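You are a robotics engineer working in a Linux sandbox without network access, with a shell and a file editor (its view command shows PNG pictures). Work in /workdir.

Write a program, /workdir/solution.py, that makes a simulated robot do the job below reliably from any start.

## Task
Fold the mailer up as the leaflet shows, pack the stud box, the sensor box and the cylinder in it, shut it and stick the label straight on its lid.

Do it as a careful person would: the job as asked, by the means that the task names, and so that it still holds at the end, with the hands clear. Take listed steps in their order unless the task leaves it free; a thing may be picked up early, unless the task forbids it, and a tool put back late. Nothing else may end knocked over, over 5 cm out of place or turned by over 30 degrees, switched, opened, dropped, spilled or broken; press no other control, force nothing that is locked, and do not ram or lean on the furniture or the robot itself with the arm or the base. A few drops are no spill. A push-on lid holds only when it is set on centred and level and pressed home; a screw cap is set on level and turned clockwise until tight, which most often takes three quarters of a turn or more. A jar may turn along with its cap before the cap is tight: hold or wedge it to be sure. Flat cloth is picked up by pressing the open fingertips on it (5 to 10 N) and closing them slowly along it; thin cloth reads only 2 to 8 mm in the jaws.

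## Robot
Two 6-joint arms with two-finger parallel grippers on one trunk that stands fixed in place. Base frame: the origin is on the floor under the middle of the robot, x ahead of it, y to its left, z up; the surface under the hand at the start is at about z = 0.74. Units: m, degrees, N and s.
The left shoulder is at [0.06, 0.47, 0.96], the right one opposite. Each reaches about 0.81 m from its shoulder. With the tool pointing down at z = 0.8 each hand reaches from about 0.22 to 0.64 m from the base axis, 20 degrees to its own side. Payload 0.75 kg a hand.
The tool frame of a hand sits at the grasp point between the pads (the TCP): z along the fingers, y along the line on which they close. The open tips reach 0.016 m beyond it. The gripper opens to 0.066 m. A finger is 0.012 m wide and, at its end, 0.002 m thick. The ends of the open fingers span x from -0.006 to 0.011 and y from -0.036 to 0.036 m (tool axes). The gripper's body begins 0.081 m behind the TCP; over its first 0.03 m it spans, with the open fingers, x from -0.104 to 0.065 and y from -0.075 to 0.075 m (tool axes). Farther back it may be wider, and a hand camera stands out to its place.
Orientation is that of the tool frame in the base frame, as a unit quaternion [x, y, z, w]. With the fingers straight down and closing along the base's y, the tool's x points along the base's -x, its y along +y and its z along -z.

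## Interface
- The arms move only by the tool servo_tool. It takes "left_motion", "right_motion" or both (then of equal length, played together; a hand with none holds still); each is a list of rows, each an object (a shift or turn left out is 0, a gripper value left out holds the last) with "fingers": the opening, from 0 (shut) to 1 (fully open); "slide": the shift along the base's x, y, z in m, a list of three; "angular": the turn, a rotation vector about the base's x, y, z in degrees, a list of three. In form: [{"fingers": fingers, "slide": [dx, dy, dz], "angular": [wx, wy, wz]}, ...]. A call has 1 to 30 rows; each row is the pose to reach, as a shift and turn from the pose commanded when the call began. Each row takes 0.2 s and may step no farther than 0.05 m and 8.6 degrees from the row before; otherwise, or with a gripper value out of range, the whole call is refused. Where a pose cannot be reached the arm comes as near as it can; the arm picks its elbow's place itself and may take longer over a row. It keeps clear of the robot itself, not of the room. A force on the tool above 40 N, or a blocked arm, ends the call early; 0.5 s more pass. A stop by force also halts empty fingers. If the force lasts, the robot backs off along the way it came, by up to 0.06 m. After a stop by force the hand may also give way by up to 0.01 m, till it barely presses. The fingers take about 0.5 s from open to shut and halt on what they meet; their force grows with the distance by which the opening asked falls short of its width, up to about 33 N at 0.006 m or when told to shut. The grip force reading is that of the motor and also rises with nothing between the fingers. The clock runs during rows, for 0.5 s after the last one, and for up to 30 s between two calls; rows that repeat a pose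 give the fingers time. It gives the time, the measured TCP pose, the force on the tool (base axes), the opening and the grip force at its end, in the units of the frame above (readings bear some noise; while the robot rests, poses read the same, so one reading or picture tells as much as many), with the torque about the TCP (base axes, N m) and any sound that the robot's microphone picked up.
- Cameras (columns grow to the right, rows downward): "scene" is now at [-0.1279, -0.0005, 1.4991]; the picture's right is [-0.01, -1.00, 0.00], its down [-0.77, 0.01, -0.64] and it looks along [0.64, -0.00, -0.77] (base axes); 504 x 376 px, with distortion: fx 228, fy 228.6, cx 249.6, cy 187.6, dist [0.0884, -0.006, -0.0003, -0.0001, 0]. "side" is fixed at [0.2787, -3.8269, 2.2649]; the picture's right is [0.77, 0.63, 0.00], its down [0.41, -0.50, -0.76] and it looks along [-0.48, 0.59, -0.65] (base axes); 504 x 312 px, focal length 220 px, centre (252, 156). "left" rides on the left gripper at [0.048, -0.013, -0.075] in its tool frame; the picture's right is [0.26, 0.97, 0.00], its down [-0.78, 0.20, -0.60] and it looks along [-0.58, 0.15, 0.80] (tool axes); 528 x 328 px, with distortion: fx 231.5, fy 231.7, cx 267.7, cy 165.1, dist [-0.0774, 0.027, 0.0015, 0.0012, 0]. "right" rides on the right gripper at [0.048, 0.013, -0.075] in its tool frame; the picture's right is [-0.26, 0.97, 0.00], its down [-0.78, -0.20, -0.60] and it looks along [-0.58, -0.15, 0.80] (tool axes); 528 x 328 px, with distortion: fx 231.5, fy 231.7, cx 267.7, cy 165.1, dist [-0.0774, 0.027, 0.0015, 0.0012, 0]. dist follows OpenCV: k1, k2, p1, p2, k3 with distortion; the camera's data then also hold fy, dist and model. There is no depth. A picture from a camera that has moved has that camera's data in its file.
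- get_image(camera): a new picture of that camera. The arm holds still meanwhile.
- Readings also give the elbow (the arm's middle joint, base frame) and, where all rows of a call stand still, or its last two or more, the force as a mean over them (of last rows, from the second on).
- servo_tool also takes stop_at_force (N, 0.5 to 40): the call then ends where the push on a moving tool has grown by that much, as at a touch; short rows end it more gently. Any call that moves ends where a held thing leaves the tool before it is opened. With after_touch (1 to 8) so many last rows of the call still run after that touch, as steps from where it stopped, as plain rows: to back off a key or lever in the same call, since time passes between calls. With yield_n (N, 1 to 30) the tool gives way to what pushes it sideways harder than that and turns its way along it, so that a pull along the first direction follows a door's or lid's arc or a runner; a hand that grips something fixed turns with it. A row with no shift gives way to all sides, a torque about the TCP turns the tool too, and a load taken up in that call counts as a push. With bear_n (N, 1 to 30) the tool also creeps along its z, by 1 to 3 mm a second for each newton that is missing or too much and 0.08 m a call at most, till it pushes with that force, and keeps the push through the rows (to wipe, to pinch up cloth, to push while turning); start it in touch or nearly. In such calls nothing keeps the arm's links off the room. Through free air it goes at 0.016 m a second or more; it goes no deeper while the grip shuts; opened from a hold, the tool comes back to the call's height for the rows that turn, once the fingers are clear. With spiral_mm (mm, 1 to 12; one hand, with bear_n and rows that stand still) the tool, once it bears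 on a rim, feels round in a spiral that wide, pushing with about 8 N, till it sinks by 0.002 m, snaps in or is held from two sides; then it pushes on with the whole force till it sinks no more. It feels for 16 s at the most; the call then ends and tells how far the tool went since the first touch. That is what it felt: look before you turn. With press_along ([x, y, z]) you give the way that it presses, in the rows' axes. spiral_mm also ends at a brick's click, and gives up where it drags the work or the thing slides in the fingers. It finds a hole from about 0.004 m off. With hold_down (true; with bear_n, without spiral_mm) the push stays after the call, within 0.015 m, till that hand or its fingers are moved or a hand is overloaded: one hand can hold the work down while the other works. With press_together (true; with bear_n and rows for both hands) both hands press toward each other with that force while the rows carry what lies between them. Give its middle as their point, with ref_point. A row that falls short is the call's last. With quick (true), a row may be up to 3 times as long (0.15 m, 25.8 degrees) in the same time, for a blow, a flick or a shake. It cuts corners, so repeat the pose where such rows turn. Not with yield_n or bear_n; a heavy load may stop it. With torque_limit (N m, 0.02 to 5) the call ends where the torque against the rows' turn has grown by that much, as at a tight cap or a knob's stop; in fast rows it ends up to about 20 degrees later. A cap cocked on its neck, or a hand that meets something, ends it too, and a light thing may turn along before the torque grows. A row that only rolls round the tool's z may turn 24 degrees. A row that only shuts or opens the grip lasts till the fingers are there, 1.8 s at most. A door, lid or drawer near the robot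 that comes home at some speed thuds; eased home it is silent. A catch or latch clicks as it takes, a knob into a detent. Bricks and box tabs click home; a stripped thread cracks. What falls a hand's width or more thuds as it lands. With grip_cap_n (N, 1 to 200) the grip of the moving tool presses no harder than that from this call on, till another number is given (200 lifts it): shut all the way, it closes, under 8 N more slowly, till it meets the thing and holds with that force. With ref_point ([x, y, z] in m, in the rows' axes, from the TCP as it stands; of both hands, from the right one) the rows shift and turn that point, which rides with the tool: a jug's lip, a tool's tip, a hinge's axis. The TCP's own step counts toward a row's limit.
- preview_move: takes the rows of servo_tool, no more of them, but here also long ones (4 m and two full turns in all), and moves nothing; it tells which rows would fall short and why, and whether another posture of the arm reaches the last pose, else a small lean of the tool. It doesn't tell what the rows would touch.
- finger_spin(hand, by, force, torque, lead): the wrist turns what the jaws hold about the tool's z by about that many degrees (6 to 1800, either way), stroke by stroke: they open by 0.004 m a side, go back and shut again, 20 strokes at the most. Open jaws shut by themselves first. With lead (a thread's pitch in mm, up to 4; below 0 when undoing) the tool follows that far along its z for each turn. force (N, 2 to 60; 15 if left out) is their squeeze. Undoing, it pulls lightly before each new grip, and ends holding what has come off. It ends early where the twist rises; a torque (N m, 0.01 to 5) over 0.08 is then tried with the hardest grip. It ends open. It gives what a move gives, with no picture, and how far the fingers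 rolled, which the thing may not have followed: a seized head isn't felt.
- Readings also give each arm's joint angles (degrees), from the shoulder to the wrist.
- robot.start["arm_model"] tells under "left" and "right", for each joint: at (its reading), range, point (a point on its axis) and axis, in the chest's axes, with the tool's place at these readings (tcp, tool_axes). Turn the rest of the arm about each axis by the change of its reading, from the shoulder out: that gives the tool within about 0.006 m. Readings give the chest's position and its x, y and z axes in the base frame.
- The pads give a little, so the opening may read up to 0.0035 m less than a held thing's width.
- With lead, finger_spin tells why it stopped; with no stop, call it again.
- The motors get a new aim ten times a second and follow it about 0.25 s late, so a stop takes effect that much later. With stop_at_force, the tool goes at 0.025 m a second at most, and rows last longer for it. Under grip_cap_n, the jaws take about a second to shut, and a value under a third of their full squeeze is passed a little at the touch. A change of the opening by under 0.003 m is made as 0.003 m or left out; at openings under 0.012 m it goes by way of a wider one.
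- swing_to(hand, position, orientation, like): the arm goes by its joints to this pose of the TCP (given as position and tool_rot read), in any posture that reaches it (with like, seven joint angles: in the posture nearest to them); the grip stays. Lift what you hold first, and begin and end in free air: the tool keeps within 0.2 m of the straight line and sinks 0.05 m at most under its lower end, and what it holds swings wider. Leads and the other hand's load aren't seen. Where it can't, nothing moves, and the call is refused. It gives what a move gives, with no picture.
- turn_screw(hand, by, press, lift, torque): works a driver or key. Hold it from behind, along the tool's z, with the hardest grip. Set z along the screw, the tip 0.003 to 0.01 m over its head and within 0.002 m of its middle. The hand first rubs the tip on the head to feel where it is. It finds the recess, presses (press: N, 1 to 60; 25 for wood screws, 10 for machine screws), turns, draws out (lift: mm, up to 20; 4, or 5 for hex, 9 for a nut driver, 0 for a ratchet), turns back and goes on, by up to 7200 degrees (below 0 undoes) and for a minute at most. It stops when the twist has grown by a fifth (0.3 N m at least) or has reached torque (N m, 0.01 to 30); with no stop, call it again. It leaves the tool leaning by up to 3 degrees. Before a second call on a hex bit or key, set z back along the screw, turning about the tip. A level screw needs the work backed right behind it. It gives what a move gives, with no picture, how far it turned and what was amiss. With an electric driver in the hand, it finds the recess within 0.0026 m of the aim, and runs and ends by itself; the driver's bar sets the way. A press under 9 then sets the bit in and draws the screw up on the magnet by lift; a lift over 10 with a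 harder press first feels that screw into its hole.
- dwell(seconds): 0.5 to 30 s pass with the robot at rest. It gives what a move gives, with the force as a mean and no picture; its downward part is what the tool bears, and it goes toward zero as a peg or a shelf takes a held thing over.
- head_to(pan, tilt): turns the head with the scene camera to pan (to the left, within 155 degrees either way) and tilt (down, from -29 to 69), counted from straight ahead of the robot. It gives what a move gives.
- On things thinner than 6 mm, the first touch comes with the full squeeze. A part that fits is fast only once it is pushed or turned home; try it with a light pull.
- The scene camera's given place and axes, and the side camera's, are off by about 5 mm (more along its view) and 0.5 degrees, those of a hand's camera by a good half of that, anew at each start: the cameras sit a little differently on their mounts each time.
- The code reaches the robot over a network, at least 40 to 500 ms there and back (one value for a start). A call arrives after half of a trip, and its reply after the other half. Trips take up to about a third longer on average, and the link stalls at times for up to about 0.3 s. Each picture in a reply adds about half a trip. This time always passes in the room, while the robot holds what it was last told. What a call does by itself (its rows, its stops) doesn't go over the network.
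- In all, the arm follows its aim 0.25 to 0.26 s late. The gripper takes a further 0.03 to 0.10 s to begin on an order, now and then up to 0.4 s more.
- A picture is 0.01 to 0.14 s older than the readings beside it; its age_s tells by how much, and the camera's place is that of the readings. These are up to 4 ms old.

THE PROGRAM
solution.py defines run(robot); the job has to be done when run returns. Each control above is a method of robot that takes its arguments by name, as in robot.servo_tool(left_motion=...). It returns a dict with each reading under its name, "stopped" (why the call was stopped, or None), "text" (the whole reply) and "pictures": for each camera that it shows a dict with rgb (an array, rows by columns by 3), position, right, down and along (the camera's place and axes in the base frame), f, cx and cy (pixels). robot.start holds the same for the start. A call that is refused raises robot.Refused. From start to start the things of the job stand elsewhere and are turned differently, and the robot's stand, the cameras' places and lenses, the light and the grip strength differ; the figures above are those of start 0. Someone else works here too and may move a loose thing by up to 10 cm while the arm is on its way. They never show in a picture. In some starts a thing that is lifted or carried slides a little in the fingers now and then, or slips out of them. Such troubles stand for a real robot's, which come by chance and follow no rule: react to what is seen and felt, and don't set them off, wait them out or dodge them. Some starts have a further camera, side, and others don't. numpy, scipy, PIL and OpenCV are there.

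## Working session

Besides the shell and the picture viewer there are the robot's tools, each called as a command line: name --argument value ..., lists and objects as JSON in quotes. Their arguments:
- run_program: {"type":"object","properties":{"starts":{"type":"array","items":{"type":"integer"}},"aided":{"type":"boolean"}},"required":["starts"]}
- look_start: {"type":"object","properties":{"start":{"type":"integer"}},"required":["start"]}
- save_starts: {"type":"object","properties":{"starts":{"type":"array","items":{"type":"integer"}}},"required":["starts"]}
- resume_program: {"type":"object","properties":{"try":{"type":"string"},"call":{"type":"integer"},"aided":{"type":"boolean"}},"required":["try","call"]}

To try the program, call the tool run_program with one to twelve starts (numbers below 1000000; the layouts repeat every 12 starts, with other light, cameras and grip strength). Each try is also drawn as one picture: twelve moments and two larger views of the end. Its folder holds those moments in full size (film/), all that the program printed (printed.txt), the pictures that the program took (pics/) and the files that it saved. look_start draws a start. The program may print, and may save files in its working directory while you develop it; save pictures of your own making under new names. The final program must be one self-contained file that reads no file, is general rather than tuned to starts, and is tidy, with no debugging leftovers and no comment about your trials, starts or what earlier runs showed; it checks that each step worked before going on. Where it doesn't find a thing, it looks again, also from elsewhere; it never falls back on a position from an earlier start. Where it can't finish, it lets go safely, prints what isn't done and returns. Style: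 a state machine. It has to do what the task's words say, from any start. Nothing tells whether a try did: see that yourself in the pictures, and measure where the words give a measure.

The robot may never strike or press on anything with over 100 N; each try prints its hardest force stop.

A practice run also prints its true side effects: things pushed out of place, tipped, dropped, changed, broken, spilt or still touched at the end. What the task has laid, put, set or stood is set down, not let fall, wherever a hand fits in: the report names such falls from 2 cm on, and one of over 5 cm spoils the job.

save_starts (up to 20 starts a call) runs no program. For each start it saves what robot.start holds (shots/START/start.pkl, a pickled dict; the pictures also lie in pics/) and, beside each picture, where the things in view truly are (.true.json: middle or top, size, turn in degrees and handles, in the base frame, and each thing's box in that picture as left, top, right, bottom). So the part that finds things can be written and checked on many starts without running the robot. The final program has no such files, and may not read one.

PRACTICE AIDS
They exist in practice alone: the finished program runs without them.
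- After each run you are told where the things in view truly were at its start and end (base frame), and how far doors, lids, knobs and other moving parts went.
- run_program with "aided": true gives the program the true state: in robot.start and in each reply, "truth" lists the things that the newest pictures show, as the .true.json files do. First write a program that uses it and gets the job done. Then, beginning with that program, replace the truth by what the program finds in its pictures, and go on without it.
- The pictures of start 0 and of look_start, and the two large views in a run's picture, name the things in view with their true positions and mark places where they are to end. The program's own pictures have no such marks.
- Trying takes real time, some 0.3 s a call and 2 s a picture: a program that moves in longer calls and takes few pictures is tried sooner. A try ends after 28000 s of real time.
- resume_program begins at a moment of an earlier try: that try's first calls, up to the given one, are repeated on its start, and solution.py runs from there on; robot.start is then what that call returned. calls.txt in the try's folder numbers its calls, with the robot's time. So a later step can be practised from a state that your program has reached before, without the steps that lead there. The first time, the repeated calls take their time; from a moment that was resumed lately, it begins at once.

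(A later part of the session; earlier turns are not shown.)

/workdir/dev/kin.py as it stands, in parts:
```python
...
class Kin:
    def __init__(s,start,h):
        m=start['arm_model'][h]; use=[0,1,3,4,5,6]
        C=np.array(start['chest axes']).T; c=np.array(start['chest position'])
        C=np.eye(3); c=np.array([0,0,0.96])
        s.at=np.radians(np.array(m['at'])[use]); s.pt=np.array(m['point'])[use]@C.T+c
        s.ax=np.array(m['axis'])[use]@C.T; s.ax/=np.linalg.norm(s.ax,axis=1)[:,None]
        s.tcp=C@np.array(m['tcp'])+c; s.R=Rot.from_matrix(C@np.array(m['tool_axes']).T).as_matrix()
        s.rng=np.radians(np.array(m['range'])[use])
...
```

```bash
mkdir -p /workdir/src; cd /workdir; cat > src/10_base.py <<'E'
import numpy as np
import cv2
from scipy.ndimage import map_coordinates
from scipy.optimize import least_squares
from scipy.spatial.transform import Rotation

SIDES = ('left', 'right')
SIGN = {'left': 1, 'right': -1}
MM = 0.001
TABLE = 0.74                                  # height of the bench top
DOWN = np.diag([-1.0, 1.0, -1.0])             # tool axes with the fingers straight down
TIP = np.array([3.3, 0.0, 16.0]) * MM         # middle of the fingertips in the tool frame
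FULL_OPENING = 0.066


class Trouble(Exception):
    """A step that cannot be finished."""


def rot(axis, degrees):
    return spin(np.radians(degrees) * np.eye(3)['xyz'.index(axis)])


def spin(vector):
    return cv2.Rodrigues(np.asarray(vector, float))[0]


def unspin(matrix):
    return Rotation.from_matrix(matrix).as_rotvec()


def unit(v):
    v = np.asarray(v, float)
    return v / (np.linalg.norm(v, axis=-1, keepdims=True) + 1e-12)


def wrap(degrees, period=360):
    return (degrees + period / 2) % period - period / 2


def attitude(yaw, lean_x=0.0, lean_y=0.0):
    """Tool axes: fingers down, turned by yaw, the wrist leaning toward +x and +y (degrees)."""
    return spin(np.radians([-lean_y, lean_x, 0.0])) @ rot('z', yaw) @ DOWN


class Place:
    """A frame on the bench top. Its own coordinates are in mm."""

    def __init__(self, x, y, angle):
        self.x, self.y, self.angle = x, y, angle
        self.origin, self.R = np.array([x, y, TABLE]), rot('z', angle)

    def world(self, local):
        return np.asarray(local, float) * MM @ self.R.T + self.origin

    def local(self, world):
        return (np.asarray(world) - self.origin) @ self.R / MM

    def pose(self, point, axes, at=TIP):
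        """The TCP pose that puts the tool's point `at` on a local point, with local tool axes."""
        R = self.R @ axes
        return self.world(point) - R @ at, R

    def shifted(self, dx, dy, turn):
        return Place(self.x + dx, self.y + dy, self.angle + turn)

    def __repr__(self):
        return '(%.4f, %.4f, %.1f)' % (self.x, self.y, self.angle)
E
cat > src/20_arm.py <<'E'


# ---------------------------------------------------------------- arms

CAMERA_AT = {'left': np.array([48.0, -13.0, -75.0]) * MM, 'right': np.array([48.0, 13.0, -75.0]) * MM}
CAMERA_AXES = {'left': Rotation.from_matrix([[0.2555, -0.7753, -0.5776], [0.9668, 0.2052, 0.1521],
                                             [0.0, -0.5973, 0.802]]).as_matrix()}
CAMERA_AXES['right'] = np.diag([1, -1, 1]) @ CAMERA_AXES['left'] @ np.diag([-1, 1, 1])
JOINTS = [0, 1, 3, 4, 5, 6]
# Joint behaviour in radians; the terms "per lever" scale with the hand's lever arm about the joint.
STICTION = np.radians([0.18, 0.40, 0.42, 0.17, 0.25, 0.20])
STICTION_PER_LEVER = np.radians([0, 1.4, 0, 0, 0, 0])
SAG_PER_LEVER = np.radians([0, 2.9, 1.1, 1.0, 1.0, 0])
FLEX_PER_LEVER = np.radians([0, 0.2, 1.7, 1.0, 0, 0])
REVERSAL = np.radians([0.06, 0.08, 0.10, 0.15, 0.15, 0.2])


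class Arm:
    """One arm: its kinematics, its calibration and what it was last told."""

    def __init__(self, start, side):
        model = start['arm_model'][side]
        chest = np.array(start['chest position'])
        self.side = side
        self.zero = np.radians(np.array(model['at'])[JOINTS])
        self.limits = np.radians(np.array(model['range'])[JOINTS])
        self.points = np.array(model['point'])[JOINTS] + chest
        self.axes = unit(np.array(model['axis'])[JOINTS])
        self.tcp = np.array(model['tcp']) + chest
        self.tool = Rotation.from_matrix(np.array(model['tool_axes']).T).as_matrix()
        self.cal = np.zeros(15)               # joint offsets, camera shift, camera turn, base shift
        self.read(start)
        self.goal = self.q.copy()             # motor angles that are wanted
        self.slack = np.zeros(6)              # -1..1: the side on which each joint's friction is taken up
        self.sent = self.chain(self.aim(self.goal, self.slack))[:2]

    def read(self, reply):
        side = self.side
        q = np.radians(np.array(reply[side + '_joint angles'])[JOINTS])
        self.q = self.solve(np.array(reply[side + '_position']),
                            Rotation.from_quat(reply[side + '_tool_rot']).as_matrix(), q, true=False)[0]
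        self.width = reply[side + '_grip_width']
        self.force = np.array(reply[side + '_contact_force'])

    def chain(self, q):
        """TCP position, tool axes and Jacobian of the ideal arm."""
        R, t, axes, points = np.eye(3), np.zeros(3), [], []
        for axis, point, turn in zip(self.axes, self.points, q - self.zero):
            axes.append(R @ axis)
            points.append(R @ point + t)
            step = spin(axis * turn)
            t = t + R @ (point - step @ point)
            R = R @ step
        p, axes = R @ self.tcp + t, np.array(axes)
        return p, R @ self.tool, np.vstack([np.cross(axes, p - np.array(points)).T, axes.T])

    def levers(self, q):
        _, R, J = self.chain(q)
        return -(J[:3] + np.cross(J[3:].T, -0.12 * R[:, 2]).T)[2]

    def pose(self, q=None, cal=None):
        """The true TCP pose at given motor angles (by default, where the arm is)."""
        q = self.q if q is None else q
        cal = self.cal if cal is None else cal
        p, R, _ = self.chain(q + cal[:6] - FLEX_PER_LEVER * self.levers(q))
        return p + cal[12:15], R

    def camera(self, q=None, cal=None):
        cal = self.cal if cal is None else cal
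        p, R = self.pose(q, cal)
        return p + R @ (CAMERA_AT[self.side] + cal[6:9]), R @ CAMERA_AXES[self.side] @ spin(cal[9:12])

    def tip(self, at=TIP):
        p, R = self.pose()
        return p + R @ at

    def solve(self, p, R, q, true=True):
        """Motor angles for a pose, and whether the arm can take them."""
        if true:
            p, q = p - self.cal[12:15], q + self.cal[:6]
        for _ in range(40):
            p0, R0, J = self.chain(q)
            error = np.r_[p - p0, unspin(R @ R0.T)]
            if np.abs(error).max() < 1e-5:
                break
            step = np.linalg.solve(J.T @ J + 1e-6 * np.eye(6), J.T @ error)
            q = q + step * min(1.0, 0.3 / np.abs(step).max())
        if true:
            q = q - self.cal[:6] + FLEX_PER_LEVER * self.levers(q - self.cal[:6])
        inside = np.all(q > self.limits[:, 0] + 0.05) and np.all(q < self.limits[:, 1] - 0.05)
        return q, bool(np.abs(error).max() < 1e-3 and inside and q[2] > np.radians(22))

    def aim(self, q, slack):
        """The motor command that brings the joints to q against sag and friction."""
        levers = self.levers(q)
        return q - SAG_PER_LEVER * levers + slack * (STICTION + STICTION_PER_LEVER * np.abs(levers))

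    def advance(self, q):
        """Takes q as the next goal and gives the pose to command for it."""
        self.slack = np.clip(self.slack + (q - self.goal) / REVERSAL, -1, 1)
        self.goal = q
        return self.chain(self.aim(q, self.slack))[:2]

    def rebase(self):
        """In free air: takes the measured angles as the ones that the present command leads to."""
        self.goal = self.q.copy()
        self.sent = self.chain(self.aim(self.q, self.slack))[:2]

    def miss(self):
        """How far the fingertips are from their goal, as a vector."""
        p, R = self.pose(self.goal)
        return self.tip() - p - R @ TIP


class Hands:
    """Moves both arms along paths of true TCP poses."""

    def __init__(self, robot):
        self.robot = robot
        self.arms = {side: Arm(robot.start, side) for side in SIDES}
        self.reply = robot.start
        self.heard = ''

    def __getitem__(self, side):
        return self.arms[side]

    def take(self, reply):
        self.reply = reply
        self.heard += ' '.join(line for line in reply['text'].split('\n') if 'click' in line)
        for arm in self.arms.values():
            arm.read(reply)

    def trace(self, side, poses, speed):
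        """Motor angles, one set a row, along straight lines through the poses."""
        arm = self.arms[side]
        q, (p0, R0), rows = arm.goal, arm.pose(arm.goal), []
        for p, R in poses:
            turn, a, b = unspin(R @ R0.T), p0 + R0 @ TIP, p + R @ TIP
            n = int(max(np.linalg.norm(b - a) / (0.2 * speed), np.degrees(np.linalg.norm(turn)) / 5.5)) + 1
            for f in np.arange(1, n + 1) / n:
                Rf = spin(turn * f) @ R0
                q, fine = arm.solve(a + (b - a) * f - Rf @ TIP, Rf, q)
                if not fine:
                    raise Trouble('the %s hand cannot reach %s' % (side, np.round(p, 3)))
                rows.append(q)
            p0, R0 = p, R
        return rows

    def move(self, paths, speed=0.12, fingers=None, **options):
        """paths: for each moving hand its poses. fingers: for each hand the opening in m."""
        self.play({side: self.trace(side, poses, speed) for side, poses in paths.items()}, fingers, **options)

    def play(self, plans, fingers=None, **options):
        fingers = fingers or {}
        plans = {**{side: [self.arms[side].goal] for side in fingers}, **plans}
        count = max(map(len, plans.values()))
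        aims = {side: [self.arms[side].advance(plan[int(np.ceil((i + 1) * len(plan) / count)) - 1])
                       for i in range(count)] for side, plan in plans.items()}
        steps, last = [], {side: self.arms[side].sent for side in plans}
        for i in range(count):
            parts = max(int(max(np.linalg.norm(aims[s][i][0] - last[s][0]) / 0.045,
                                np.linalg.norm(unspin(aims[s][i][1] @ last[s][1].T)) / 0.14)) + 1 for s in plans)
            for f in np.arange(1, parts + 1) / parts:
                steps.append({s: (last[s][0] + f * (aims[s][i][0] - last[s][0]),
                                  spin(f * unspin(aims[s][i][1] @ last[s][1].T)) @ last[s][1]) for s in plans})
            last = steps[-1]
        steps.append(last)
        for first in range(0, len(steps), 30):
            call = {}
            for side in plans:
                arm = self.arms[side]
                p0, R0 = arm.sent
                rows = [{'slide': (step[side][0] - p0).tolist(),
                         'angular': np.degrees(unspin(step[side][1] @ R0.T)).tolist()}
                        for step in steps[first:first + 30]]
                if side in fingers and first == 0:
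                    rows[0]['fingers'] = float(np.clip(fingers[side] / FULL_OPENING, 0, 1))
                call[side + '_motion'] = rows
                arm.sent = steps[first:first + 30][-1][side]
            self.take(self.robot.servo_tool(**call, **options))
            if self.reply['stopped'] or 'approached as far' in self.reply['text']:
                for side in plans:
                    self.arms[side].slack[:] = 0
                    self.arms[side].rebase()
                raise Trouble('a move was cut short: %s' % (self.reply['stopped'] or self.reply['text']))

    def go(self, side, *poses, speed=0.12, fingers=None, **options):
        self.move({side: poses}, speed, None if fingers is None else {side: fingers}, **options)

    def swing(self, poses, fingers=None):
        """Goes by the joints to one pose for each hand; for long ways through free air."""
        plans = {}
        for side, (p, R) in poses.items():
            arm = self.arms[side]
            q, fine = arm.solve(p, R, arm.natural(p, R))
            if not fine:
                raise Trouble('the %s hand cannot reach %s' % (side, np.round(p, 3)))
            n = int(max(np.abs(q - arm.goal) / np.radians([4, 4, 6, 7, 7, 7]))) + 1
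            plans[side] = [arm.goal + (q - arm.goal) * f for f in np.arange(1, n + 1) / n]
        self.play(plans, fingers)

    def settle(self, side, within=1.2 * MM, tries=3):
        """In free air: corrects the arm till its fingertips are on their goal."""
        arm = self.arms[side]
        goal = arm.goal
        for _ in range(tries):
            if np.linalg.norm(arm.miss()) < within:
                break
            arm.rebase()
            self.play({side: [goal]})
        arm.rebase()

    def grip(self, side, width, **options):
        self.play({side: [self.arms[side].goal] * 3}, {side: width}, **options)

    def shoot(self, camera):
        picture = self.robot.get_image(camera=camera)['pictures'][camera]
        return View(picture, self.arms.get(camera))
E
python3 - <<'E'
s=open('/workdir/src/20_arm.py').read()
s=s.replace('''    def aim(self, q, slack):''','''    def natural(self, p, R):
        """A first guess of the motor angles for a pose: elbow up, forearm rolled as little as it can be."""
        wrist = p - 0.2 * R[:, 2] - self.points[1]
        heading = np.arctan2(wrist[1], wrist[0])
        q = np.array([heading * np.sign(self.axes[0][2]), 0.3, 1.7, 0.0, 0.0, 0.0])
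        for _ in range(12):
            at, axes, J = self.chain(q)
            J = J[:3, :3] + np.cross(J[3:, :3].T, -0.2 * axes[:, 2]).T
            q[:3] += np.clip(np.linalg.lstsq(J, wrist + self.points[1] - at + 0.2 * axes[:, 2], rcond=1e-3)[0], -0.4, 0.4)
        _, axes, J = self.chain(q)
        along, across = J[3:, 3], J[3:, 4]
        forward = along * np.sign(along @ axes[:, 2])
        bend = np.cross(forward, R[:, 2])
        q[3] = np.arctan2(np.cross(across, bend) @ along, across @ bend)
        q[4] = np.arctan2(np.linalg.norm(bend), forward @ R[:, 2])
        _, axes, J = self.chain(q)
        q[5] = np.arctan2(np.cross(axes[:, 0], R[:, 0]) @ J[3:, 5], axes[:, 0] @ R[:, 0])
        return q

    def aim(self, q, slack):''')
open('/workdir/src/20_arm.py','w').write(s)
E
cat > src/30_view.py <<'E'


# ---------------------------------------------------------------- pictures

class View:
    """A picture, with the motor angles at which a hand camera took it."""

    def __init__(self, picture, arm=None):
        self.arm = arm
        self.q = None if arm is None else arm.q.copy()
        self.width = None if arm is None else arm.width
        self.lens = (picture['f'], picture.get('fy', picture['f']), picture['cx'], picture['cy'])
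        self.dist = np.array(picture.get('dist', np.zeros(5)), float)
        self.given = (np.array(picture['position']), Rotation.from_matrix(
            np.array([picture['right'], picture['down'], picture['along']]).T).as_matrix())
        self.rgb = cv2.GaussianBlur(np.asarray(picture['rgb'], np.float32), (0, 0), 0.7)
        self.gray = self.rgb.mean(2)
        self.warm = self.rgb[..., 0] - self.rgb[..., 2]
        self.tint = self.warm / (3 * self.gray + 20)
        self.camera = self.given if arm is None else arm.camera()

    def project(self, points, camera=None):
        c, R = camera or self.camera
        X = (np.asarray(points) - c) @ R
        z = np.maximum(X[..., 2], 1e-3)
        x, y = X[..., 0] / z, X[..., 1] / z
        k1, k2, p1, p2, _ = self.dist
        r2 = np.minimum(x * x + y * y, 4.0)
        g = 1 + k1 * r2 + k2 * r2 * r2
        fx, fy, cx, cy = self.lens
        return np.stack([fx * (x * g + 2 * p1 * x * y + p2 * (r2 + 2 * x * x)) + cx,
                         fy * (y * g + p1 * (r2 + 2 * y * y) + 2 * p2 * x * y) + cy], -1)

    def sample(self, image, uv):
        return map_coordinates(image, [uv[..., 1], uv[..., 0]], order=1, cval=np.nan)

    def normals(self, points, tangents, outward, camera=None):
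        """Pixels of edge points and the edge's normals there, pointing outward."""
        uv = self.project(points, camera)
        t = unit(self.project(points + tangents * MM, camera) - uv)
        n = np.stack([t[:, 1], -t[:, 0]], -1)
        return uv, n * np.sign(((self.project(points + outward * MM, camera) - uv) * n).sum(1))[:, None]

    def resample(self, points):
        uv = self.project(points).astype(np.float32)
        return cv2.remap(self.rgb, uv[..., 0], uv[..., 1], cv2.INTER_LINEAR)


def robust_step(J, r, scale, prior):
    """The step x that best makes J x = r, with outliers beyond scale, and its information matrix."""
    x = np.zeros(J.shape[1])
    for _ in range(6):
        w = 1 / (1 + ((r - J @ x) / scale) ** 2)
        A = J.T @ (J * w[:, None])
        x = np.linalg.solve(A + prior, J.T @ (w * r))
    return x, A


def polyline_samples(lines, step):
    """Points along half of a symmetric outline, mirrored too, with their outward normals."""
    points, normals = [], []
    for line in lines:
        for a, b in zip(np.array(line[:-1], float), np.array(line[1:], float)):
            n, t = max(1, int(np.linalg.norm(b - a) / step)), unit(b - a)
            for f in (np.arange(n) + 0.5) / n:
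                for sign in (1, -1):
                    points.append([*(a + f * (b - a)) * [1, sign], 0])
                    normals.append([-t[1], t[0] * sign, 0])
    return np.array(points), np.array(normals)


# The flat blank in mm: X runs toward the lid, Y to the left, from the middle of the floor panel.
BLANK_EDGES = [[(-119.5, 12), (-119.5, 93)], [(-117, 99), (-117, 122), (-103, 147.5), (-61, 147.5)],
               [(-58, 150), (-58, 161)], [(-54.5, 170), (-52.5, 230), (-42, 230)], [(-17, 230), (17, 230)],
               [(42, 230), (52.5, 230), (54.5, 170)], [(58, 161), (58, 150)],
               [(61, 147.5), (103, 147.5), (117, 122), (117, 103)],
               [(127, 103.5), (136.5, 117.5), (150, 130.5), (169, 141), (204.5, 141), (222.5, 90)],
               [(242, 83), (270, 83), (283, 77), (288.7, 64), (288.7, 0)]]
BLANK_HALF = [p for line in BLANK_EDGES[:8] for p in line] + [(120, 88)] + BLANK_EDGES[8] + BLANK_EDGES[9]
BLANK = np.array(BLANK_HALF + [(x, -y) for x, y in BLANK_HALF[::-1]], np.float32)
EDGE_POINTS, EDGE_NORMALS = polyline_samples(BLANK_EDGES, 6)


def cardness(view):
    """From +1 on brown card to -1 on the blue bench; 0 on what is dark or of another colour."""
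    return np.clip((view.tint - 0.05) / 0.08, -1, 1) * np.clip((view.gray - 30) / 15, 0, 1) * (view.tint < 0.42)


def blank_edges(view, place, camera, radius):
    """Seeks the blank's rim near where it should be. Gives its points, pixels, normals and offsets."""
    points, outward = place.world(EDGE_POINTS), EDGE_NORMALS @ place.R.T
    points[:, 2] += np.where(((camera[0] - points) * outward).sum(1) > 0, 0.5, 3.0) * MM
    uv, n = view.normals(points, np.cross(outward, [0, 0, 1]), outward, camera)
    s = np.arange(-radius - 4, radius + 4.01, 0.5)
    line = uv[:, None] + s[None, :, None] * n[:, None]
    tint, gray, warm = (view.sample(image, line) for image in (view.tint, view.gray, view.warm))
    fits = (tint[:, :-16] > 0.10) & (tint[:, 16:] < tint[:, :-16] - 0.16) & (gray[:, 16:] > 28)
    slope = np.nan_to_num(np.where(fits, warm[:, 7:-9] - warm[:, 9:-7], 0))
    near = np.clip(slope.argmax(1)[:, None] + np.arange(-2, 3), 0, slope.shape[1] - 1)
    w = np.maximum(np.take_along_axis(slope, near, 1), 0) ** 2
    offset = (w * s[8:-8][near]).sum(1) / (w.sum(1) + 1e-9)
    ok = (slope.max(1) > 3) & (((points - camera[0]) @ camera[1])[:, 2] > 0.03)
    return points[ok], uv[ok], n[ok], offset[ok]


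def blank_match(view, card, place, camera):
    """How well card lies just inside, and bench just outside, the blank's rim."""
    inner, outer = (np.nan_to_num(view.sample(card, view.project(place.world(EDGE_POINTS + d * EDGE_NORMALS), camera)))
                    for d in (-7, 7))
    return float(np.sum(inner - outer))


def fit_camera(view, place, search):
    """The true pose of a hand camera from the flat blank, its information matrix and the rim points seen."""
    c, R = view.camera
    if search:
        card, pivot = cv2.GaussianBlur(cardness(view), (0, 0), 3), view.arm.pose(view.q)[0]
        best = np.zeros(3)
        for step, n in ((2.0, 3), (0.8, 1)):
            grid = best + np.radians(step) * (np.indices((2 * n + 1,) * 3).reshape(3, -1).T - n)
            best = max(grid, key=lambda v: blank_match(view, card, place, (pivot + spin(v) @ (c - pivot), spin(v) @ R)))
        c, R = pivot + spin(best) @ (c - pivot), spin(best) @ R
    for radius in (14, 10, 6, 4, 3, 2, 2) if search else (6, 4, 2, 2):
        points, uv, n, offset = blank_edges(view, place, (c, R), radius)
        if len(points) < 25:
            return (c, R), np.zeros((6, 6)), 0
        J = np.array([((view.project(points, (c + e[:3], spin(e[3:]) @ R)) - uv) * n).sum(1) / 1e-5
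                      for e in np.eye(6) * 1e-5]).T
        x, A = robust_step(J, offset, max(0.7, radius / 4), np.diag([1e4] * 3 + [300] * 3) * (3 if radius > 6 else 0.2))
        c, R = c + x[:3], spin(x[3:]) @ R
    return (c, R), A, int(np.sum(np.abs(offset - J @ x) < 1.0))


def find_blank(view):
    """The place of the flat blank in a scene picture, or None."""
    cell = 4 * MM
    x, y = np.meshgrid(np.arange(-0.15, 0.9, cell), np.arange(-0.6, 0.75, cell), indexing='ij')
    uv = view.project(np.stack([x, y, np.full_like(x, TABLE)], -1))
    card = np.nan_to_num(view.sample(cardness(view), uv)).astype(np.float32) * (x > 0.19) * (x < 0.72)
    best = (0, None)
    for angle in range(-90, 91, 3):
        shape = np.zeros((161, 161), np.uint8)
        cv2.fillPoly(shape, [np.round((BLANK @ rot('z', angle)[:2, :2].T)[:, ::-1] / 4 + 80).astype(np.int32)], 1)
        pattern = 2.0 * shape - cv2.dilate(shape, np.ones((11, 11)))
        score = cv2.matchTemplate(card.astype(np.float32), pattern.astype(np.float32), cv2.TM_CCORR)
        i, j = np.unravel_index(score.argmax(), score.shape)
        if score[i, j] / np.abs(pattern).sum() > best[0]:
            best = (score[i, j] / np.abs(pattern).sum(), Place(x[i + 80, 0], y[0, j + 80], angle))
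    return fit_blank([view], best[1], (4, 3, 2, 2))[0] if best[0] > 0.35 else None


def fit_blank(views, place, radii):
    """Refines the place of the flat blank. Also gives the number of rim points that agree."""
    for radius in radii:
        J, r = [], []
        for view in views:
            points, uv, n, offset = blank_edges(view, place, view.camera, radius)
            arm = points - place.origin
            J.append(np.array([((view.project(points + d * 1e-5) - uv) * n).sum(1) / 1e-5
                               for d in (np.array([1, 0, 0]), np.array([0, 1, 0]), np.cross([0, 0, 1], arm))]).T)
            r.append(offset)
        J, r = np.vstack(J), np.concatenate(r)
        x, _ = robust_step(J, r, max(1.0, radius / 3), np.eye(3) * 100)
        place = place.shifted(x[0], x[1], np.degrees(x[2]))
    return place, int(np.sum(np.abs(r - J @ x) < 1.5))


# ---------------------------------------------------------------- calibration

def finger_edges():
    """Points and tangents along the outline of the open fingers as their camera sees them."""
    corners = np.array([[-9.87, 35, -9], [-1.83, 33, 15.9], [8.41, 33.1, 15.9], [13.76, 43, -9]]) * MM
    spans = (np.linspace(0, 0.92, 8), np.linspace(0.2, 0.8, 6), np.linspace(0.08, 1, 8))
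    points = np.vstack([a + f[:, None] * (b - a) for a, b, f in zip(corners, corners[1:], spans)])
    tangents = np.vstack([np.tile(unit(b - a), (len(f), 1)) for a, b, f in zip(corners, corners[1:], spans)])
    return np.vstack([points, points * [1, -1, 1]]), np.vstack([tangents, tangents * [1, -1, 1]])


def fit_mount(views):
    """How a hand camera sits on its mount, from the outline of its open fingers. Also the information matrix."""
    view, side = views[0], views[0].arm.side
    gray = np.mean([v.gray for v in views], 0)
    points, tangents = finger_edges()
    middles = np.repeat(points.reshape(2, -1, 3).mean(1), len(points) // 2, 0)
    x, prior = np.zeros(6), np.diag([1 / 0.003 ** 2] * 3 + [1 / 0.005 ** 2] * 3)

    def camera(x):
        return CAMERA_AT[side] + x[:3], CAMERA_AXES[side] @ spin(x[3:])

    for radius in (16, 10, 5, 2, 2):
        uv, n = view.normals(points, tangents, unit(points - middles), camera(x))
        s = np.arange(-radius - 1, radius + 1.01, 0.25)
        profile = np.nan_to_num(view.sample(gray, uv[:, None] + s[None, :, None] * n[:, None]))
        slope = (profile[:, 8:] - profile[:, :-8]) * (radius < 3 or profile[:, :-8] < np.median(profile[:, 0]) + 15)
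        ok = slope.max(1) > 8
        J = np.array([((view.project(points, camera(x + e)) - uv) * n).sum(1) / 1e-5 for e in np.eye(6) * 1e-5]).T[ok]
        x, A = robust_step(J, s[4:-4][slope.argmax(1)][ok] + J @ x, max(0.5, radius / 3), prior)
    return x, A + prior


CAL_SPREAD = np.r_[np.radians([1.0, 1.0, 1.0, 3.0, 3.0, 3.0]), [0.003] * 3, [0.005] * 3, [0.001] * 3]


def calibrate(arms, sightings, places, seen):
    """Fits both arms' errors, and the places at which the blank lay, to the camera poses found from it.

    sightings: (view, index of the place); seen: the places as the scene camera gave them."""
    mounts = {side: fit_mount([v for v, _ in sightings if v.arm.side == side])
              for side in SIDES if any(v.arm.side == side for v, _ in sightings)}
    for search in (True, False):
        found = []
        for view, k in sightings:
            view.camera = view.arm.camera(view.q)
            (c, R), A, count = fit_camera(view, places[k], search and not view.arm.cal.any())
            if count >= 35:
                spread = 1.5 * np.linalg.inv(A + np.eye(6)) + np.diag([0.0007 ** 2] * 3 + [0.002 ** 2] * 3)
                found.append((view, k, places[k].local(c), places[k].R.T @ R, np.linalg.inv(np.linalg.cholesky(spread))))

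        def unpack(x):
            return {'left': x[:15], 'right': x[15:30]}, [s.shifted(*d) for s, d in zip(seen, x[30:].reshape(-1, 3))]

        def errors(x):
            cals, at = unpack(x)
            out = [x[:30] / np.tile(CAL_SPREAD, 2) * np.tile([1] * 6 + [0.1] * 6 + [1] * 3, 2),
                   (x[30:].reshape(-1, 3) / [0.007, 0.007, 0.7]).ravel()]
            out += [np.linalg.cholesky(A).T @ (cals[side][6:12] - m) for side, (m, A) in mounts.items()]
            for view, k, c, R, weight in found:
                c0, R0 = view.arm.camera(view.q, cals[view.arm.side])
                out.append(weight @ np.r_[at[k].world(c) - c0, unspin(at[k].R @ R @ R0.T)])
            return np.concatenate(out)

        x = np.r_[arms['left'].cal, arms['right'].cal,
                  np.ravel([(p.x - s.x, p.y - s.y, p.angle - s.angle) for p, s in zip(places, seen)])]
        scale = np.r_[CAL_SPREAD, CAL_SPREAD, np.tile([0.005, 0.005, 0.5], len(seen))]
        fit = least_squares(errors, x, loss='soft_l1', f_scale=1.5, x_scale=scale, max_nfev=6)
        cals, places = unpack(fit.x)
        for side in mounts:
            arms[side].cal = cals[side].copy()
    return places, {side: sum(f[0].arm.side == side for f in found) for side in SIDES}, fit.cost / max(1, len(found))
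E
cat > /tmp/t.py <<'E'
import sys,pickle,glob,json,time
exec(''.join(open(f'/workdir/src/{n}').read() for n in('10_base.py','20_arm.py','30_view.py')))
np.set_printoptions(precision=1,suppress=True,linewidth=200)
for s in(0,2,11):
  st,log=pickle.load(open(f'runs/003_start{s}/log.pkl','rb'))
  m=[t for t in st['truth'] if t['name']=='mailer'][0]
  arms={h:Arm(st,h) for h in SIDES};S=[];cnt={'left':0,'right':0}
  for h,c,R,r in log:
    if h!='pic':
        for a in arms.values(): a.read(r)
        a=arms[h];p,R=a.chain(a.q)[:2];assert np.abs(a.natural(p,R)-a.q).max()<.1,(a.natural(p,R),a.q)
    elif c=='scene': pl=find_blank(View(r['pictures'][c]))
    else:
        if cnt[c] in(1,3,4,7,10): S.append((View(r['pictures'][c],arms[c]),0))
        cnt[c]+=1
  t=time.time();out=calibrate(arms,S,[pl],[pl]);print(s,m['centre'],m['yaw']+90,pl,out,time.time()-t)
  for a in arms.values(): print('   ',np.degrees(a.cal[:6]),a.cal[6:9]*1000,a.cal[12:]*1000)
E=[]
for s in range(32):
    st=pickle.load(open(f'shots/{s}/start.pkl','rb'));m=[t for t in json.load(open(f'shots/{s}/pics/000_scene.true.json'))['things'] if t['name']=='mailer'][0]
    pl=find_blank(View(st['pictures']['scene']));E.append([(pl.x-m['centre'][0])*1000,(pl.y-m['centre'][1])*1000,pl.angle-m['yaw']-90] if pl else [99]*3)
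print(np.array(E).T)
E
python3 /tmp/t.py
```

```text
0 [0.329, 0.059, 0.741] -18.0 (0.3332, 0.0619, -18.3) ([(0.3285, 0.0631, -18.3)], {'left': 5, 'right': 5}, np.float64(5.581150734932546)) 3.754436731338501
    [-0.6  0.4  0.  -1.2  2.   2.7] [-2.4  1.  -1.8] [ 0.1 -0.   0. ]
    [-0.5 -0.1  0.2  1.3  1.4  1. ] [ 4.4 -1.6 -1.3] [ 0.1 -0.   0.1]
2 [0.291, 0.009, 0.741] -5.0 (0.2837, 0.0019, -4.7) ([(0.2880, 0.0072, -5.3)], {'left': 5, 'right': 5}, np.float64(2.4415026077572706)) 3.585911273956299
    [-0.8 -0.   0.4  2.4  1.3 -0.9] [ 1.9  0.6 -6. ] [-0.   0.8  0.3]
    [ 1.   0.1  0.8 -3.   0.1 -1.2] [-0.3  0.4 -2.8] [-0.1 -0.9  0.4]
11 [0.307, 0.045, 0.741] 2.0 (0.3076, 0.0435, 0.6) ([(0.3074, 0.0445, 1.5)], {'left': 5, 'right': 5}, np.float64(2.7633676801550355)) 3.0217597484588623
    [-0.6  0.4  0.   0.7  1.3 -4. ] [ 1.4  1.6 -4.8] [ 0.2  0.2 -0. ]
    [-0.2  0.2  0.4 -0.1  0.3 -0.1] [-1.4  0.6  2.5] [-0.2 -0.2 -0.1]
[[  3.8  -0.6  -6.4  -0.7   4.    2.1 -15.8   4.5  -0.3  -0.6   7.1   0.7   8.3   2.4  -5.6  -0.1   3.    1.7  -1.8  -1.2   4.2  11.5  -4.4   5.1   5.8  -1.3  -3.8   5.7  -0.7   2.7   9.4  19.1]
 [  2.8  -5.   -7.2  -2.7  -2.1  12.7   5.4  -0.3  -8.    6.1   6.8  -1.3   3.    4.5   6.9  -1.3   1.8  -6.2   6.9   2.9 -10.4  12.7   7.5   2.4  -4.5  -7.9   1.    7.1   3.3  -1.3   3.2  10.8]
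 [ -0.4   0.2   0.3   0.4  -0.5   0.    0.3   0.5   0.4  -0.1   0.7  -1.3  -0.1  -0.7  -1.3   0.4  -0.5  -0.3   0.   -0.4   0.7  -0.4   0.1  -0.4   0.1  -0.2  -0.8   1.1   0.8  -0.2  -0.1   0.1]]
```

```bash
cd /workdir; cat > src/40_survey.py <<'E'


# ---------------------------------------------------------------- survey

def rest_pose(side):
    R = attitude(-20 * SIGN[side])
    return np.array([0.27, 0.43 * SIGN[side], 0.98]) - R @ TIP, R


def survey_poses(side, place):
    """Poses from which a hand camera sees much of the flat blank, with the wrist held in different ways."""
    s = SIGN[side]
    middle = Place(np.clip(place.x, 0.30, 0.36), s * max(s * place.y, -0.05), 0)
    return [middle.pose([x, s * y, z], attitude(s * yaw, 0, s * lean)) for x, y, z, yaw, lean in
            ((0, 150, 125, -90, 0), (90, 110, 105, -135, 5), (10, 110, 85, -85, 30), (0, 60, 60, -60, 15),
             (-30, 70, 80, -5, 30))]
E
cat > dev/harness.py <<'E'


# ================= development harness
import pickle, os, time
np.set_printoptions(precision=1, suppress=True, linewidth=200)
SHORT={'back wall':'B','front wall':'F','lid':'lid','outer wall':'o','wall top':'t','inner wall':'i','back ear':'be','front ear':'fe','lid wing':'w'}
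class Spy:
    def __init__(s,robot,n=0): s.r=robot; s.start=robot.start; s.Refused=robot.Refused; s.n=n; s.truth=robot.start.get('truth'); s.log=[]
    def __getattr__(s,k):
        f=getattr(s.r,k)
        def g(**kw):
            s.n+=1; r=f(**kw); s.truth=r.get('truth',s.truth)
            if 'text' in r:
                for l in r['text'].split('\n'):
                    if not l.startswith(('left_','right_','chest','head','time','taken','truth')) and 'allow a turn' not in l: print('   [%d] %s'%(s.n,l[:170]))
            return r
        return g
def true_place(spy):
    for t in spy.truth or []:
        if t['name']=='mailer': return Place(t['centre'][0],t['centre'][1],t['yaw']+90)
def angles(spy):
    o={}
    for t in spy.truth or []:
        if 'now' in t:
            n=t['name'][7:]; p=''
            if n.startswith(('left','right')): p=n[0].upper(); n=n.split(' ',1)[1]
            o[p+SHORT.get(n,n)]=t['now']
    return o
def tell(H,place,tag='',sides=SIDES):
    spy=H.robot; m=[t for t in spy.truth or [] if t['name']=='mailer']
    s=''
    if m: s='m(%.0f,%.0f,%.0f,a%.0f,t%.0f)'%(*place.local(m[0]['centre']),m[0]['yaw']+90-place.angle,m[0]['tilt'])
    print('%d %s'%(spy.n,tag),s,' '.join('%s=%.0f'%kv for kv in sorted(angles(spy).items()) if abs(kv[1])>=1.5),'|',
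          ' '.join('%s(%.0f,%.0f,%.0f)e(%.0f,%.0f,%.0f)f(%.0f,%.0f,%.0f)w%.0f'%(h[0],*place.local(H[h].tip()),*(H[h].miss()@place.R*1000),*(H[h].force@place.R),H[h].width*1000) for h in sides))
def save(name,H,**kw):
    pickle.dump(dict(n=H.robot.n,arms={h:vars(a) for h,a in H.arms.items()},kw={k:(('P',v.x,v.y,v.angle) if isinstance(v,Place) else v) for k,v in kw.items()}),open('ck_%s.pkl'%name,'wb'))
    print('checkpoint',name,'at call',H.robot.n)
def load(robot,path):
    d=pickle.load(open(path,'rb')); H=Hands.__new__(Hands); H.robot=Spy(robot,d['n']); H.arms={}; H.reply=robot.start; H.heard=''
    for h,v in d['arms'].items():
        a=Arm.__new__(Arm); vars(a).update(v); H.arms[h]=a
    return H,{k:(Place(*v[1:]) if isinstance(v,tuple) and v[0]=='P' else v) for k,v in d['kw'].items()}
def survey(H):
    H.swing({s:rest_pose(s) for s in SIDES},{s:FULL_OPENING for s in SIDES})
    for s in SIDES: H[s].rebase()
    place=find_blank(H.shoot('scene')); S=[]
    for s in SIDES:
        for p in survey_poses(s,place):
            H.swing({s:p}); H[s].rebase(); S.append((H.shoot(s),0))
        H.swing({s:rest_pose(s)}); H[s].rebase()
    out=calibrate(H.arms,S,[place],[place]); print(place,out,true_place(H.robot))
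    return out[0][0]
E
cat > build.sh <<'E'
#!/bin/bash
cd /workdir; cat src/*.py dev/harness.py "$1" > solution.py && python3 -c "import ast;ast.parse(open('solution.py').read())"
E
chmod +x build.sh; cat > dev/e1.py <<'E'
def run(robot):
    H=Hands(Spy(robot)); P=survey(H); H.shoot('scene'); save('cal',H,P=P)
    A=attitude(90,0,-25)
    H.swing({'right':P.pose([0,-40,50],A)},{'right':0}); H.settle('right'); tell(H,P,'above',['right'])
    H.go('right',P.pose([0,-40,12],A),speed=.06); tell(H,P,'near',['right'])
    H.go('right',P.pose([0,-40,-6],A),speed=.04); tell(H,P,'hold',['right'])
    B=attitude(0,0,40); w=0.03; low=TIP+[0,w/2,0]
    def L(y,z,tag,sp=.04): H.go('left',P.pose([0,y,z],B,low),speed=sp); tell(H,P,tag+str(P.local(H['left'].tip(low))))
    H.swing({'left':P.pose([0,240,50],B,low)},{'left':w}); H.settle('left')
    L(240,10,'near'); L(240,-2,'touch'); L(232,-2,'in'); L(224,-1,'in')
    L(224,4,'up');L(223,9,'up');L(222,15,'up');L(218,25,'up'); H.shoot('left')
    L(205,35,'in');L(180,35,'in');L(160,35,'in'); H.shoot('scene')
    L(200,20,'back');L(230,20,'back')
    L(130,35,'in');L(200,35,'back');L(101,35,'in'); H.shoot('scene');L(130,35,'back');L(160,35,'back');L(200,35,'back')
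    L(85,35,'in'); L(160,35,'back')
    H.robot.dwell(seconds=20); tell(H,P,'dwell')
E
./build.sh dev/e1.py
```

```text
(no output)
```

run_program --starts '[2]' --aided true

```text
start 2: the program crashed; ended at 77 s after 34 calls; force stops 1, the hardest at 43 N; side effects: spares box is still touched; picture: runs/006_start2/film.png
truly, at the start (base frame, m): mailer middle [0.291, 0.009, 0.741], turned -95.0 degrees; stud box middle [0.233, 0.347, 0.749], turned -79.0 degrees; mailer inside top [0.295, 0.008, 0.743], turned -95.0 degrees; sensor box middle [0.373, 0.317, 0.748], turned -90.0 degrees; cylinder middle [0.52, 0.319, 0.748], turned 50.0 degrees; label middle [0.449, -0.286, 0.815], turned -99.0 degrees; mailer back wall middle [0.379, 0.0, 0.741], turned to -0.0 degrees (shut 90.0, open 0.0); mailer right outer wall middle [0.279, -0.121, 0.741], turned to -0.0 degrees (shut 90.0, open 0.0); mailer front wall middle [0.204, 0.017, 0.741], turned to 0.0 degrees (shut 90.0, open 0.0); mailer right back ear middle [0.366, -0.119, 0.741], turned to 0.0 degrees (shut 90.0, open 0.0); mailer right wall top middle [0.276, -0.155, 0.741], turned to 0.0 degrees (shut 90.0, open 0.0); mailer right inner wall middle [0.272, -0.189, 0.741], turned to 0.0 degrees (shut 90.0, open 0.0); mailer left outer wall middle [0.303, 0.138, 0.741], turned to -0.0 degrees (shut 90.0, open 0.0); mailer lid middle [0.465, -0.008, 0.741], turned to -0.0 degrees (shut 90.0, open 0.0); mailer left back ear middle [0.389, 0.12, 0.741], turned to 0.0 degrees (shut 90.0, open 0.0); mailer left front ear middle [0.216, 0.136, 0.741], turned to -0.0 degrees (shut 90.0, open 0.0)
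truly, at the end (base frame, m): mailer middle [0.296, 0.017, 0.741], turned -96.0 degrees; stud box middle [0.233, 0.347, 0.749], turned -79.0 degrees; mailer inside top [0.3, 0.016, 0.743], turned -96.0 degrees; sensor box middle [0.373, 0.317, 0.748], turned -90.0 degrees; cylinder middle [0.52, 0.319, 0.748], turned 50.0 degrees; label middle [0.449, -0.286, 0.815], turned -99.0 degrees; mailer left inner wall middle [0.316, 0.215, 0.742], turned to 0.0 degrees (shut 90.0, open 0.0); mailer left wall top middle [0.312, 0.181, 0.742], turned to 0.0 degrees (shut 90.0, open 0.0); mailer right outer wall middle [0.283, -0.113, 0.742], turned to 0.0 degrees (shut 90.0, open 0.0); mailer back wall middle [0.384, 0.008, 0.742], turned to 0.0 degrees (shut 90.0, open 0.0); mailer front wall middle [0.209, 0.025, 0.742], turned to 0.1 degrees (shut 90.0, open 0.0); mailer left outer wall middle [0.309, 0.146, 0.742], turned to 0.0 degrees (shut 90.0, open 0.0); mailer right back ear middle [0.37, -0.111, 0.742], turned to 0.0 degrees (shut 90.0, open 0.0); mailer right wall top middle [0.28, -0.147, 0.742], turned to -0.0 degrees (shut 90.0, open 0.0); mailer left front ear middle [0.222, 0.145, 0.742], turned to 0.0 degrees (shut 90.0, open 0.0); mailer left back ear middle [0.394, 0.127, 0.742], turned to 0.0 degrees (shut 90.0, open 0.0)
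truly, parts that move: mailer back wall turns from 90 (shut) to 0 (open) degrees: -0 at the start, -0 to -0 on the way, 0 at the end; mailer right outer wall turns from 90 (shut) to 0 (open) degrees: -0 at the start, -0 to -0 on the way, 0 at the end; mailer front wall turns from 90 (shut) to 0 (open) degrees: 0 at the start, 0 to 0.1 on the way, 0.1 at the end; mailer right back ear turns from 90 (shut) to 0 (open) degrees: 0 at the start, 0 to 0 on the way, 0 at the end; mailer right wall top turns from 90 (shut) to 0 (open) degrees: 0 at the start, 0 to 0 on the way, -0 at the end; mailer right inner wall turns from 90 (shut) to 0 (open) degrees: 0 at the start, 0 to 0 on the way, -0 at the end; mailer left outer wall turns from 90 (shut) to 0 (open) degrees: -0 at the start, -0 to 0.1 on the way, 0 at the end; mailer lid turns from 90 (shut) to 0 (open) degrees: -0 at the start, -0 to -0 on the way, -0 at the end
(0.2837, 0.0020, -4.7) ([(0.2889, 0.0066, -5.0)], {'left': 5, 'right': 5}, np.float64(2.047224519153139)) (0.2910, 0.0090, -5.0)
checkpoint cal at call 25
27 above m(2,3,1,a0,t0)  | r(1,-39,50)e(-0,0,0)f(3,5,-3)w0
28 near m(2,3,1,a0,t0)  | r(0,-43,12)e(0,-3,0)f(1,1,1)w0
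29 hold m(5,9,1,a-1,t0)  | r(3,-37,6)e(3,3,12)f(-4,-7,15)w0
32 near[  0.8 240.2   9.5] m(6,10,1,a-1,t0)  | l(1,229,19)e(1,0,-1)f(-4,0,3)w30 r(4,-35,6)e(4,5,12)f(-3,-6,13)w0
33 touch[  0.9 241.    0.1] m(6,10,1,a-1,t0)  | l(1,230,10)e(1,1,2)f(-9,5,16)w29 r(4,-35,6)e(4,5,12)f(-3,-5,13)w0
   [34] stops so far: 1, the hardest at 43 N
   [34] stopped in row 3 (left hand): the force on the tool passed its limit at 43 N (the readings are from after the stop); the commanded pose is now the measured one
Traceback (most recent call last):
  File "solution.py", line 622, in run
    L(240,10,'near'); L(240,-2,'touch'); L(232,-2,'in'); L(224,-1,'in')
                                         ~^^^^^^^^^^^^^
  File "solution.py", line 620, in L
    def L(y,z,tag,sp=.04): H.go('left',P.pose([0,y,z],B,low),speed=sp); tell(H,P,tag+str(P.local(H['left'].tip(low))))
                           ~~~~^^^^^^^^^^^^^^^^^^^^^^^^^^^^^^^^^^^^^^^
  File "solution.py", line 275, in go
    self.move({side: poses}, speed, None if fingers is None else {side: fingers}, **options)
    ~~~~~~~~~^^^^^^^^^^^^^^^^^^^^^^^^^^^^^^^^^^^^^^^^^^^^^^^^^^^^^^^^^^^^^^^^^^^^^^^^^^^^^^^
  File "solution.py", line 238, in move
    self.play({side: self.trace(side, poses, speed) for side, poses in paths.items()}, fingers, **options)
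    ~~~~~~~~~^^^^^^^^^^^^^^^^^^^^^^^^^^^^^^^^^^^^^^^^^^^^^^^^^^^^^^^^^^^^^^^^^^^^^^^^^^^^^^^^^^^^^^^^^^^^^
  File "solution.py", line 272, in play
    raise Trouble('a move was cut short: %s' % (self.reply['stopped'] or self.reply['text']))
<run_path>.Trouble: a move was cut short: stopped in row 3 (left hand): the force on the tool passed its limit at 43 N (the readings are from after the stop); the commanded pose is now the measured one
```

```bash
cd /workdir; cat > dev/e1.py <<'E'
def run(robot):
    H,d=load(robot,'/workdir/runs/006_start2/ck_cal.pkl'); P=d['P']
    def jm(s): a=H[s]; return ' '.join('%.2f'%v for v in np.degrees(a.q-a.goal))
    A=attitude(90,0,-25)
    H.swing({'right':P.pose([0,-40,50],A)},{'right':0}); H.settle('right')
    for z in(12,6,4,2,0,-2):
        H.go('right',P.pose([0,-40,z],A),speed=.04); tell(H,P,'z%d '%z+jm('right'),['right'])
    B=attitude(0,0,40); w=0.03; low=TIP+[0,w/2,0]
    def L(y,z,tag,sp=.04): H.go('left',P.pose([0,y,z],B,low),speed=sp); tell(H,P,'%s %d,%d '%(tag,y,z)+str(P.local(H['left'].tip(low)))+' '+(jm('left') if z<10 else ''),['left'] if z<10 else [])
    H.swing({'left':P.pose([0,242,50],B,low)},{'left':w}); H.settle('left')
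    L(242,10,'near')
    for z in(5,3,2,1,0,1.5): L(242,z,'z')
    L(236,1.5,'in'); L(231,1.5,'in'); L(227,1.5,'in')
    L(226,4,'up');L(225,9,'up');L(224,15,'up');L(220,25,'up'); H.shoot('left')
    L(205,35,'in');L(180,35,'in');L(160,35,'in'); H.shoot('scene')
    L(200,20,'back');L(230,20,'back')
    L(130,35,'in');L(200,35,'back');L(101,35,'in'); H.shoot('scene');L(130,35,'back');L(160,35,'back');L(200,35,'back')
    L(85,35,'in'); L(160,35,'back')
    H.robot.dwell(seconds=20); tell(H,P,'dwell')
E
./build.sh dev/e1.py
```

```text
(no output)
```

resume_program --try "006_start2" --call 25 --aided true

```text
start 2: the program crashed; ended at 107 s after 30 calls; force stops 1, the hardest at 40 N; side effects: none; picture: runs/007_start2/film.png
truly, at the start (base frame, m): mailer middle [0.291, 0.009, 0.741], turned -95.0 degrees; stud box middle [0.233, 0.347, 0.749], turned -79.0 degrees; mailer inside top [0.295, 0.008, 0.743], turned -95.0 degrees; sensor box middle [0.373, 0.317, 0.748], turned -90.0 degrees; cylinder middle [0.52, 0.319, 0.748], turned 50.0 degrees; label middle [0.449, -0.286, 0.815], turned -99.0 degrees; mailer back wall middle [0.379, 0.0, 0.741], turned to -0.0 degrees (shut 90.0, open 0.0); mailer right outer wall middle [0.279, -0.121, 0.741], turned to -0.0 degrees (shut 90.0, open 0.0); mailer front wall middle [0.204, 0.017, 0.741], turned to 0.0 degrees (shut 90.0, open 0.0); mailer right back ear middle [0.366, -0.119, 0.741], turned to 0.0 degrees (shut 90.0, open 0.0); mailer right wall top middle [0.276, -0.155, 0.741], turned to 0.0 degrees (shut 90.0, open 0.0); mailer right inner wall middle [0.272, -0.189, 0.741], turned to 0.0 degrees (shut 90.0, open 0.0); mailer left outer wall middle [0.303, 0.138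, 0.741], turned to -0.0 degrees (shut 90.0, open 0.0); mailer lid middle [0.465, -0.008, 0.741], turned to -0.0 degrees (shut 90.0, open 0.0); mailer left back ear middle [0.389, 0.12, 0.741], turned to 0.0 degrees (shut 90.0, open 0.0); mailer left front ear middle [0.216, 0.136, 0.741], turned to -0.0 degrees (shut 90.0, open 0.0)
truly, at the end (base frame, m): mailer middle [0.297, -0.022, 0.741], turned -96.0 degrees; stud box middle [0.233, 0.347, 0.749], turned -79.0 degrees; mailer inside top [0.301, -0.022, 0.743], turned -96.0 degrees; sensor box middle [0.373, 0.317, 0.748], turned -90.0 degrees; cylinder middle [0.52, 0.319, 0.748], turned 50.0 degrees; label middle [0.449, -0.286, 0.815], turned -99.0 degrees; mailer left inner wall middle [0.318, 0.176, 0.747], turned to 8.9 degrees (shut 90.0, open 0.0); mailer left wall top middle [0.314, 0.142, 0.742], turned to 0.3 degrees (shut 90.0, open 0.0); mailer front wall middle [0.21, -0.013, 0.742], turned to 0.3 degrees (shut 90.0, open 0.0); mailer back wall middle [0.385, -0.031, 0.742], turned to 0.1 degrees (shut 90.0, open 0.0); mailer left outer wall middle [0.311, 0.108, 0.742], turned to 0.2 degrees (shut 90.0, open 0.0); mailer right outer wall middle [0.283, -0.151, 0.742], turned to 0.2 degrees (shut 90.0, open 0.0); mailer right back ear middle [0.37, -0.15, 0.742], turned to 0.3 degrees (shut 90.0, open 0.0); mailer left back ear middle [0.396, 0.088, 0.742], turned to 0.4 degrees (shut 90.0, open 0.0); mailer left front ear middle [0.223, 0.107, 0.742], turned to 0.4 degrees (shut 90.0, open 0.0); mailer right wall top middle [0.28, -0.186, 0.742], turned to -0.2 degrees (shut 90.0, open 0.0)
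truly, parts that move: mailer back wall turns from 90 (shut) to 0 (open) degrees: -0 at the start, -0 to 0.1 on the way, 0.1 at the end; mailer right outer wall turns from 90 (shut) to 0 (open) degrees: -0 at the start, -0 to 0.2 on the way, 0.2 at the end; mailer front wall turns from 90 (shut) to 0 (open) degrees: 0 at the start, 0 to 0.3 on the way, 0.3 at the end; mailer right back ear turns from 90 (shut) to 0 (open) degrees: 0 at the start, 0 to 0.3 on the way, 0.3 at the end; mailer right wall top turns from 90 (shut) to 0 (open) degrees: 0 at the start, -0.2 to 0 on the way, -0.2 at the end; mailer right inner wall turns from 90 (shut) to 0 (open) degrees: 0 at the start, 0 to 0 on the way, -0 at the end; mailer left outer wall turns from 90 (shut) to 0 (open) degrees: -0 at the start, -0.1 to 0.2 on the way, 0.2 at the end; mailer lid turns from 90 (shut) to 0 (open) degrees: -0 at the start, -0 to -0 on the way, -0 at the end
  0.1 236.4   2.5] -0.08 -0.26 0.31 0.56 -0.07 -0.37 m(4,9,1,a-1,t0)  | l(0,225,12)e(0,0,1)f(-3,4,2)w30
47 in 231,1 [  1.  235.9   2.4] -0.95 -0.33 0.58 0.41 0.05 -0.66 m(5,8,1,a-1,t0)  | l(1,224,12)e(1,5,1)f(-7,13,9)w31
48 in 227,1 [  2.1 234.6   2.3] -1.47 -0.34 0.51 -0.21 0.13 -0.42 m(5,7,1,a-1,t0)  | l(2,223,12)e(2,8,1)f(-6,18,15)w31
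49 up 226,4 [  2.6 234.3   2.7] -1.20 -0.18 0.49 0.03 -0.62 -0.31 m(5,7,1,a-1,t0)  | l(3,223,12)e(3,8,-1)f(-2,14,-0)w31
50 up 225,9 [  2.7 234.1   6.1] -1.28 0.10 0.27 -0.54 -0.67 -0.13 m(5,7,1,a-1,t0) Li=2 | l(3,223,16)e(3,9,-3)f(1,12,-3)w31
51 up 224,15 [  3.1 233.2  13.2]  m(5,7,1,a-1,t0) Li=5 Lt=5 | 
52 up 220,25 [  3.4 230.3  21.8]  m(6,7,1,a-1,t0) Li=10 Lt=8 | 
54 in 205,35 [  6.8 215.6  36.7]  m(8,-1,1,a-1,t0) Li=22 Lt=11 | 
   [55] stops so far: 1, the hardest at 40 N
   [55] stopped in row 5 (right hand): the force on the tool passed its limit at 40 N (the readings are from after the stop); the commanded pose is now the measured one
Traceback (most recent call last):
  File "solution.py", line 627, in run
    L(205,35,'in');L(180,35,'in');L(160,35,'in'); H.shoot('scene')
                   ~^^^^^^^^^^^^^
  File "solution.py", line 621, in L
    def L(y,z,tag,sp=.04): H.go('left',P.pose([0,y,z],B,low),speed=sp); tell(H,P,'%s %d,%d '%(tag,y,z)+str(P.local(H['left'].tip(low)))+' '+(jm('left') if z<10 else ''),['left'] if z<10 else [])
                           ~~~~^^^^^^^^^^^^^^^^^^^^^^^^^^^^^^^^^^^^^^^
  File "solution.py", line 275, in go
    self.move({side: poses}, speed, None if fingers is None else {side: fingers}, **options)
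    ~~~~~~~~~^^^^^^^^^^^^^^^^^^^^^^^^^^^^^^^^^^^^^^^^^^^^^^^^^^^^^^^^^^^^^^^^^^^^^^^^^^^^^^^
  File "solution.py", line 238, in move
    self.play({side: self.trace(side, poses, speed) for side, poses in paths.items()}, fingers, **options)
    ~~~~~~~~~^^^^^^^^^^^^^^^^^^^^^^^^^^^^^^^^^^^^^^^^^^^^^^^^^^^^^^^^^^^^^^^^^^^^^^^^^^^^^^^^^^^^^^^^^^^^^
  File "solution.py", line 272, in play
    raise Trouble('a move was cut short: %s' % (self.reply['stopped'] or self.reply['text']))
<run_path>.Trouble: a move was cut short: stopped in row 5 (right hand): the force on the tool passed its limit at 40 N (the readings are from after the stop); the commanded pose is now the measured one
```

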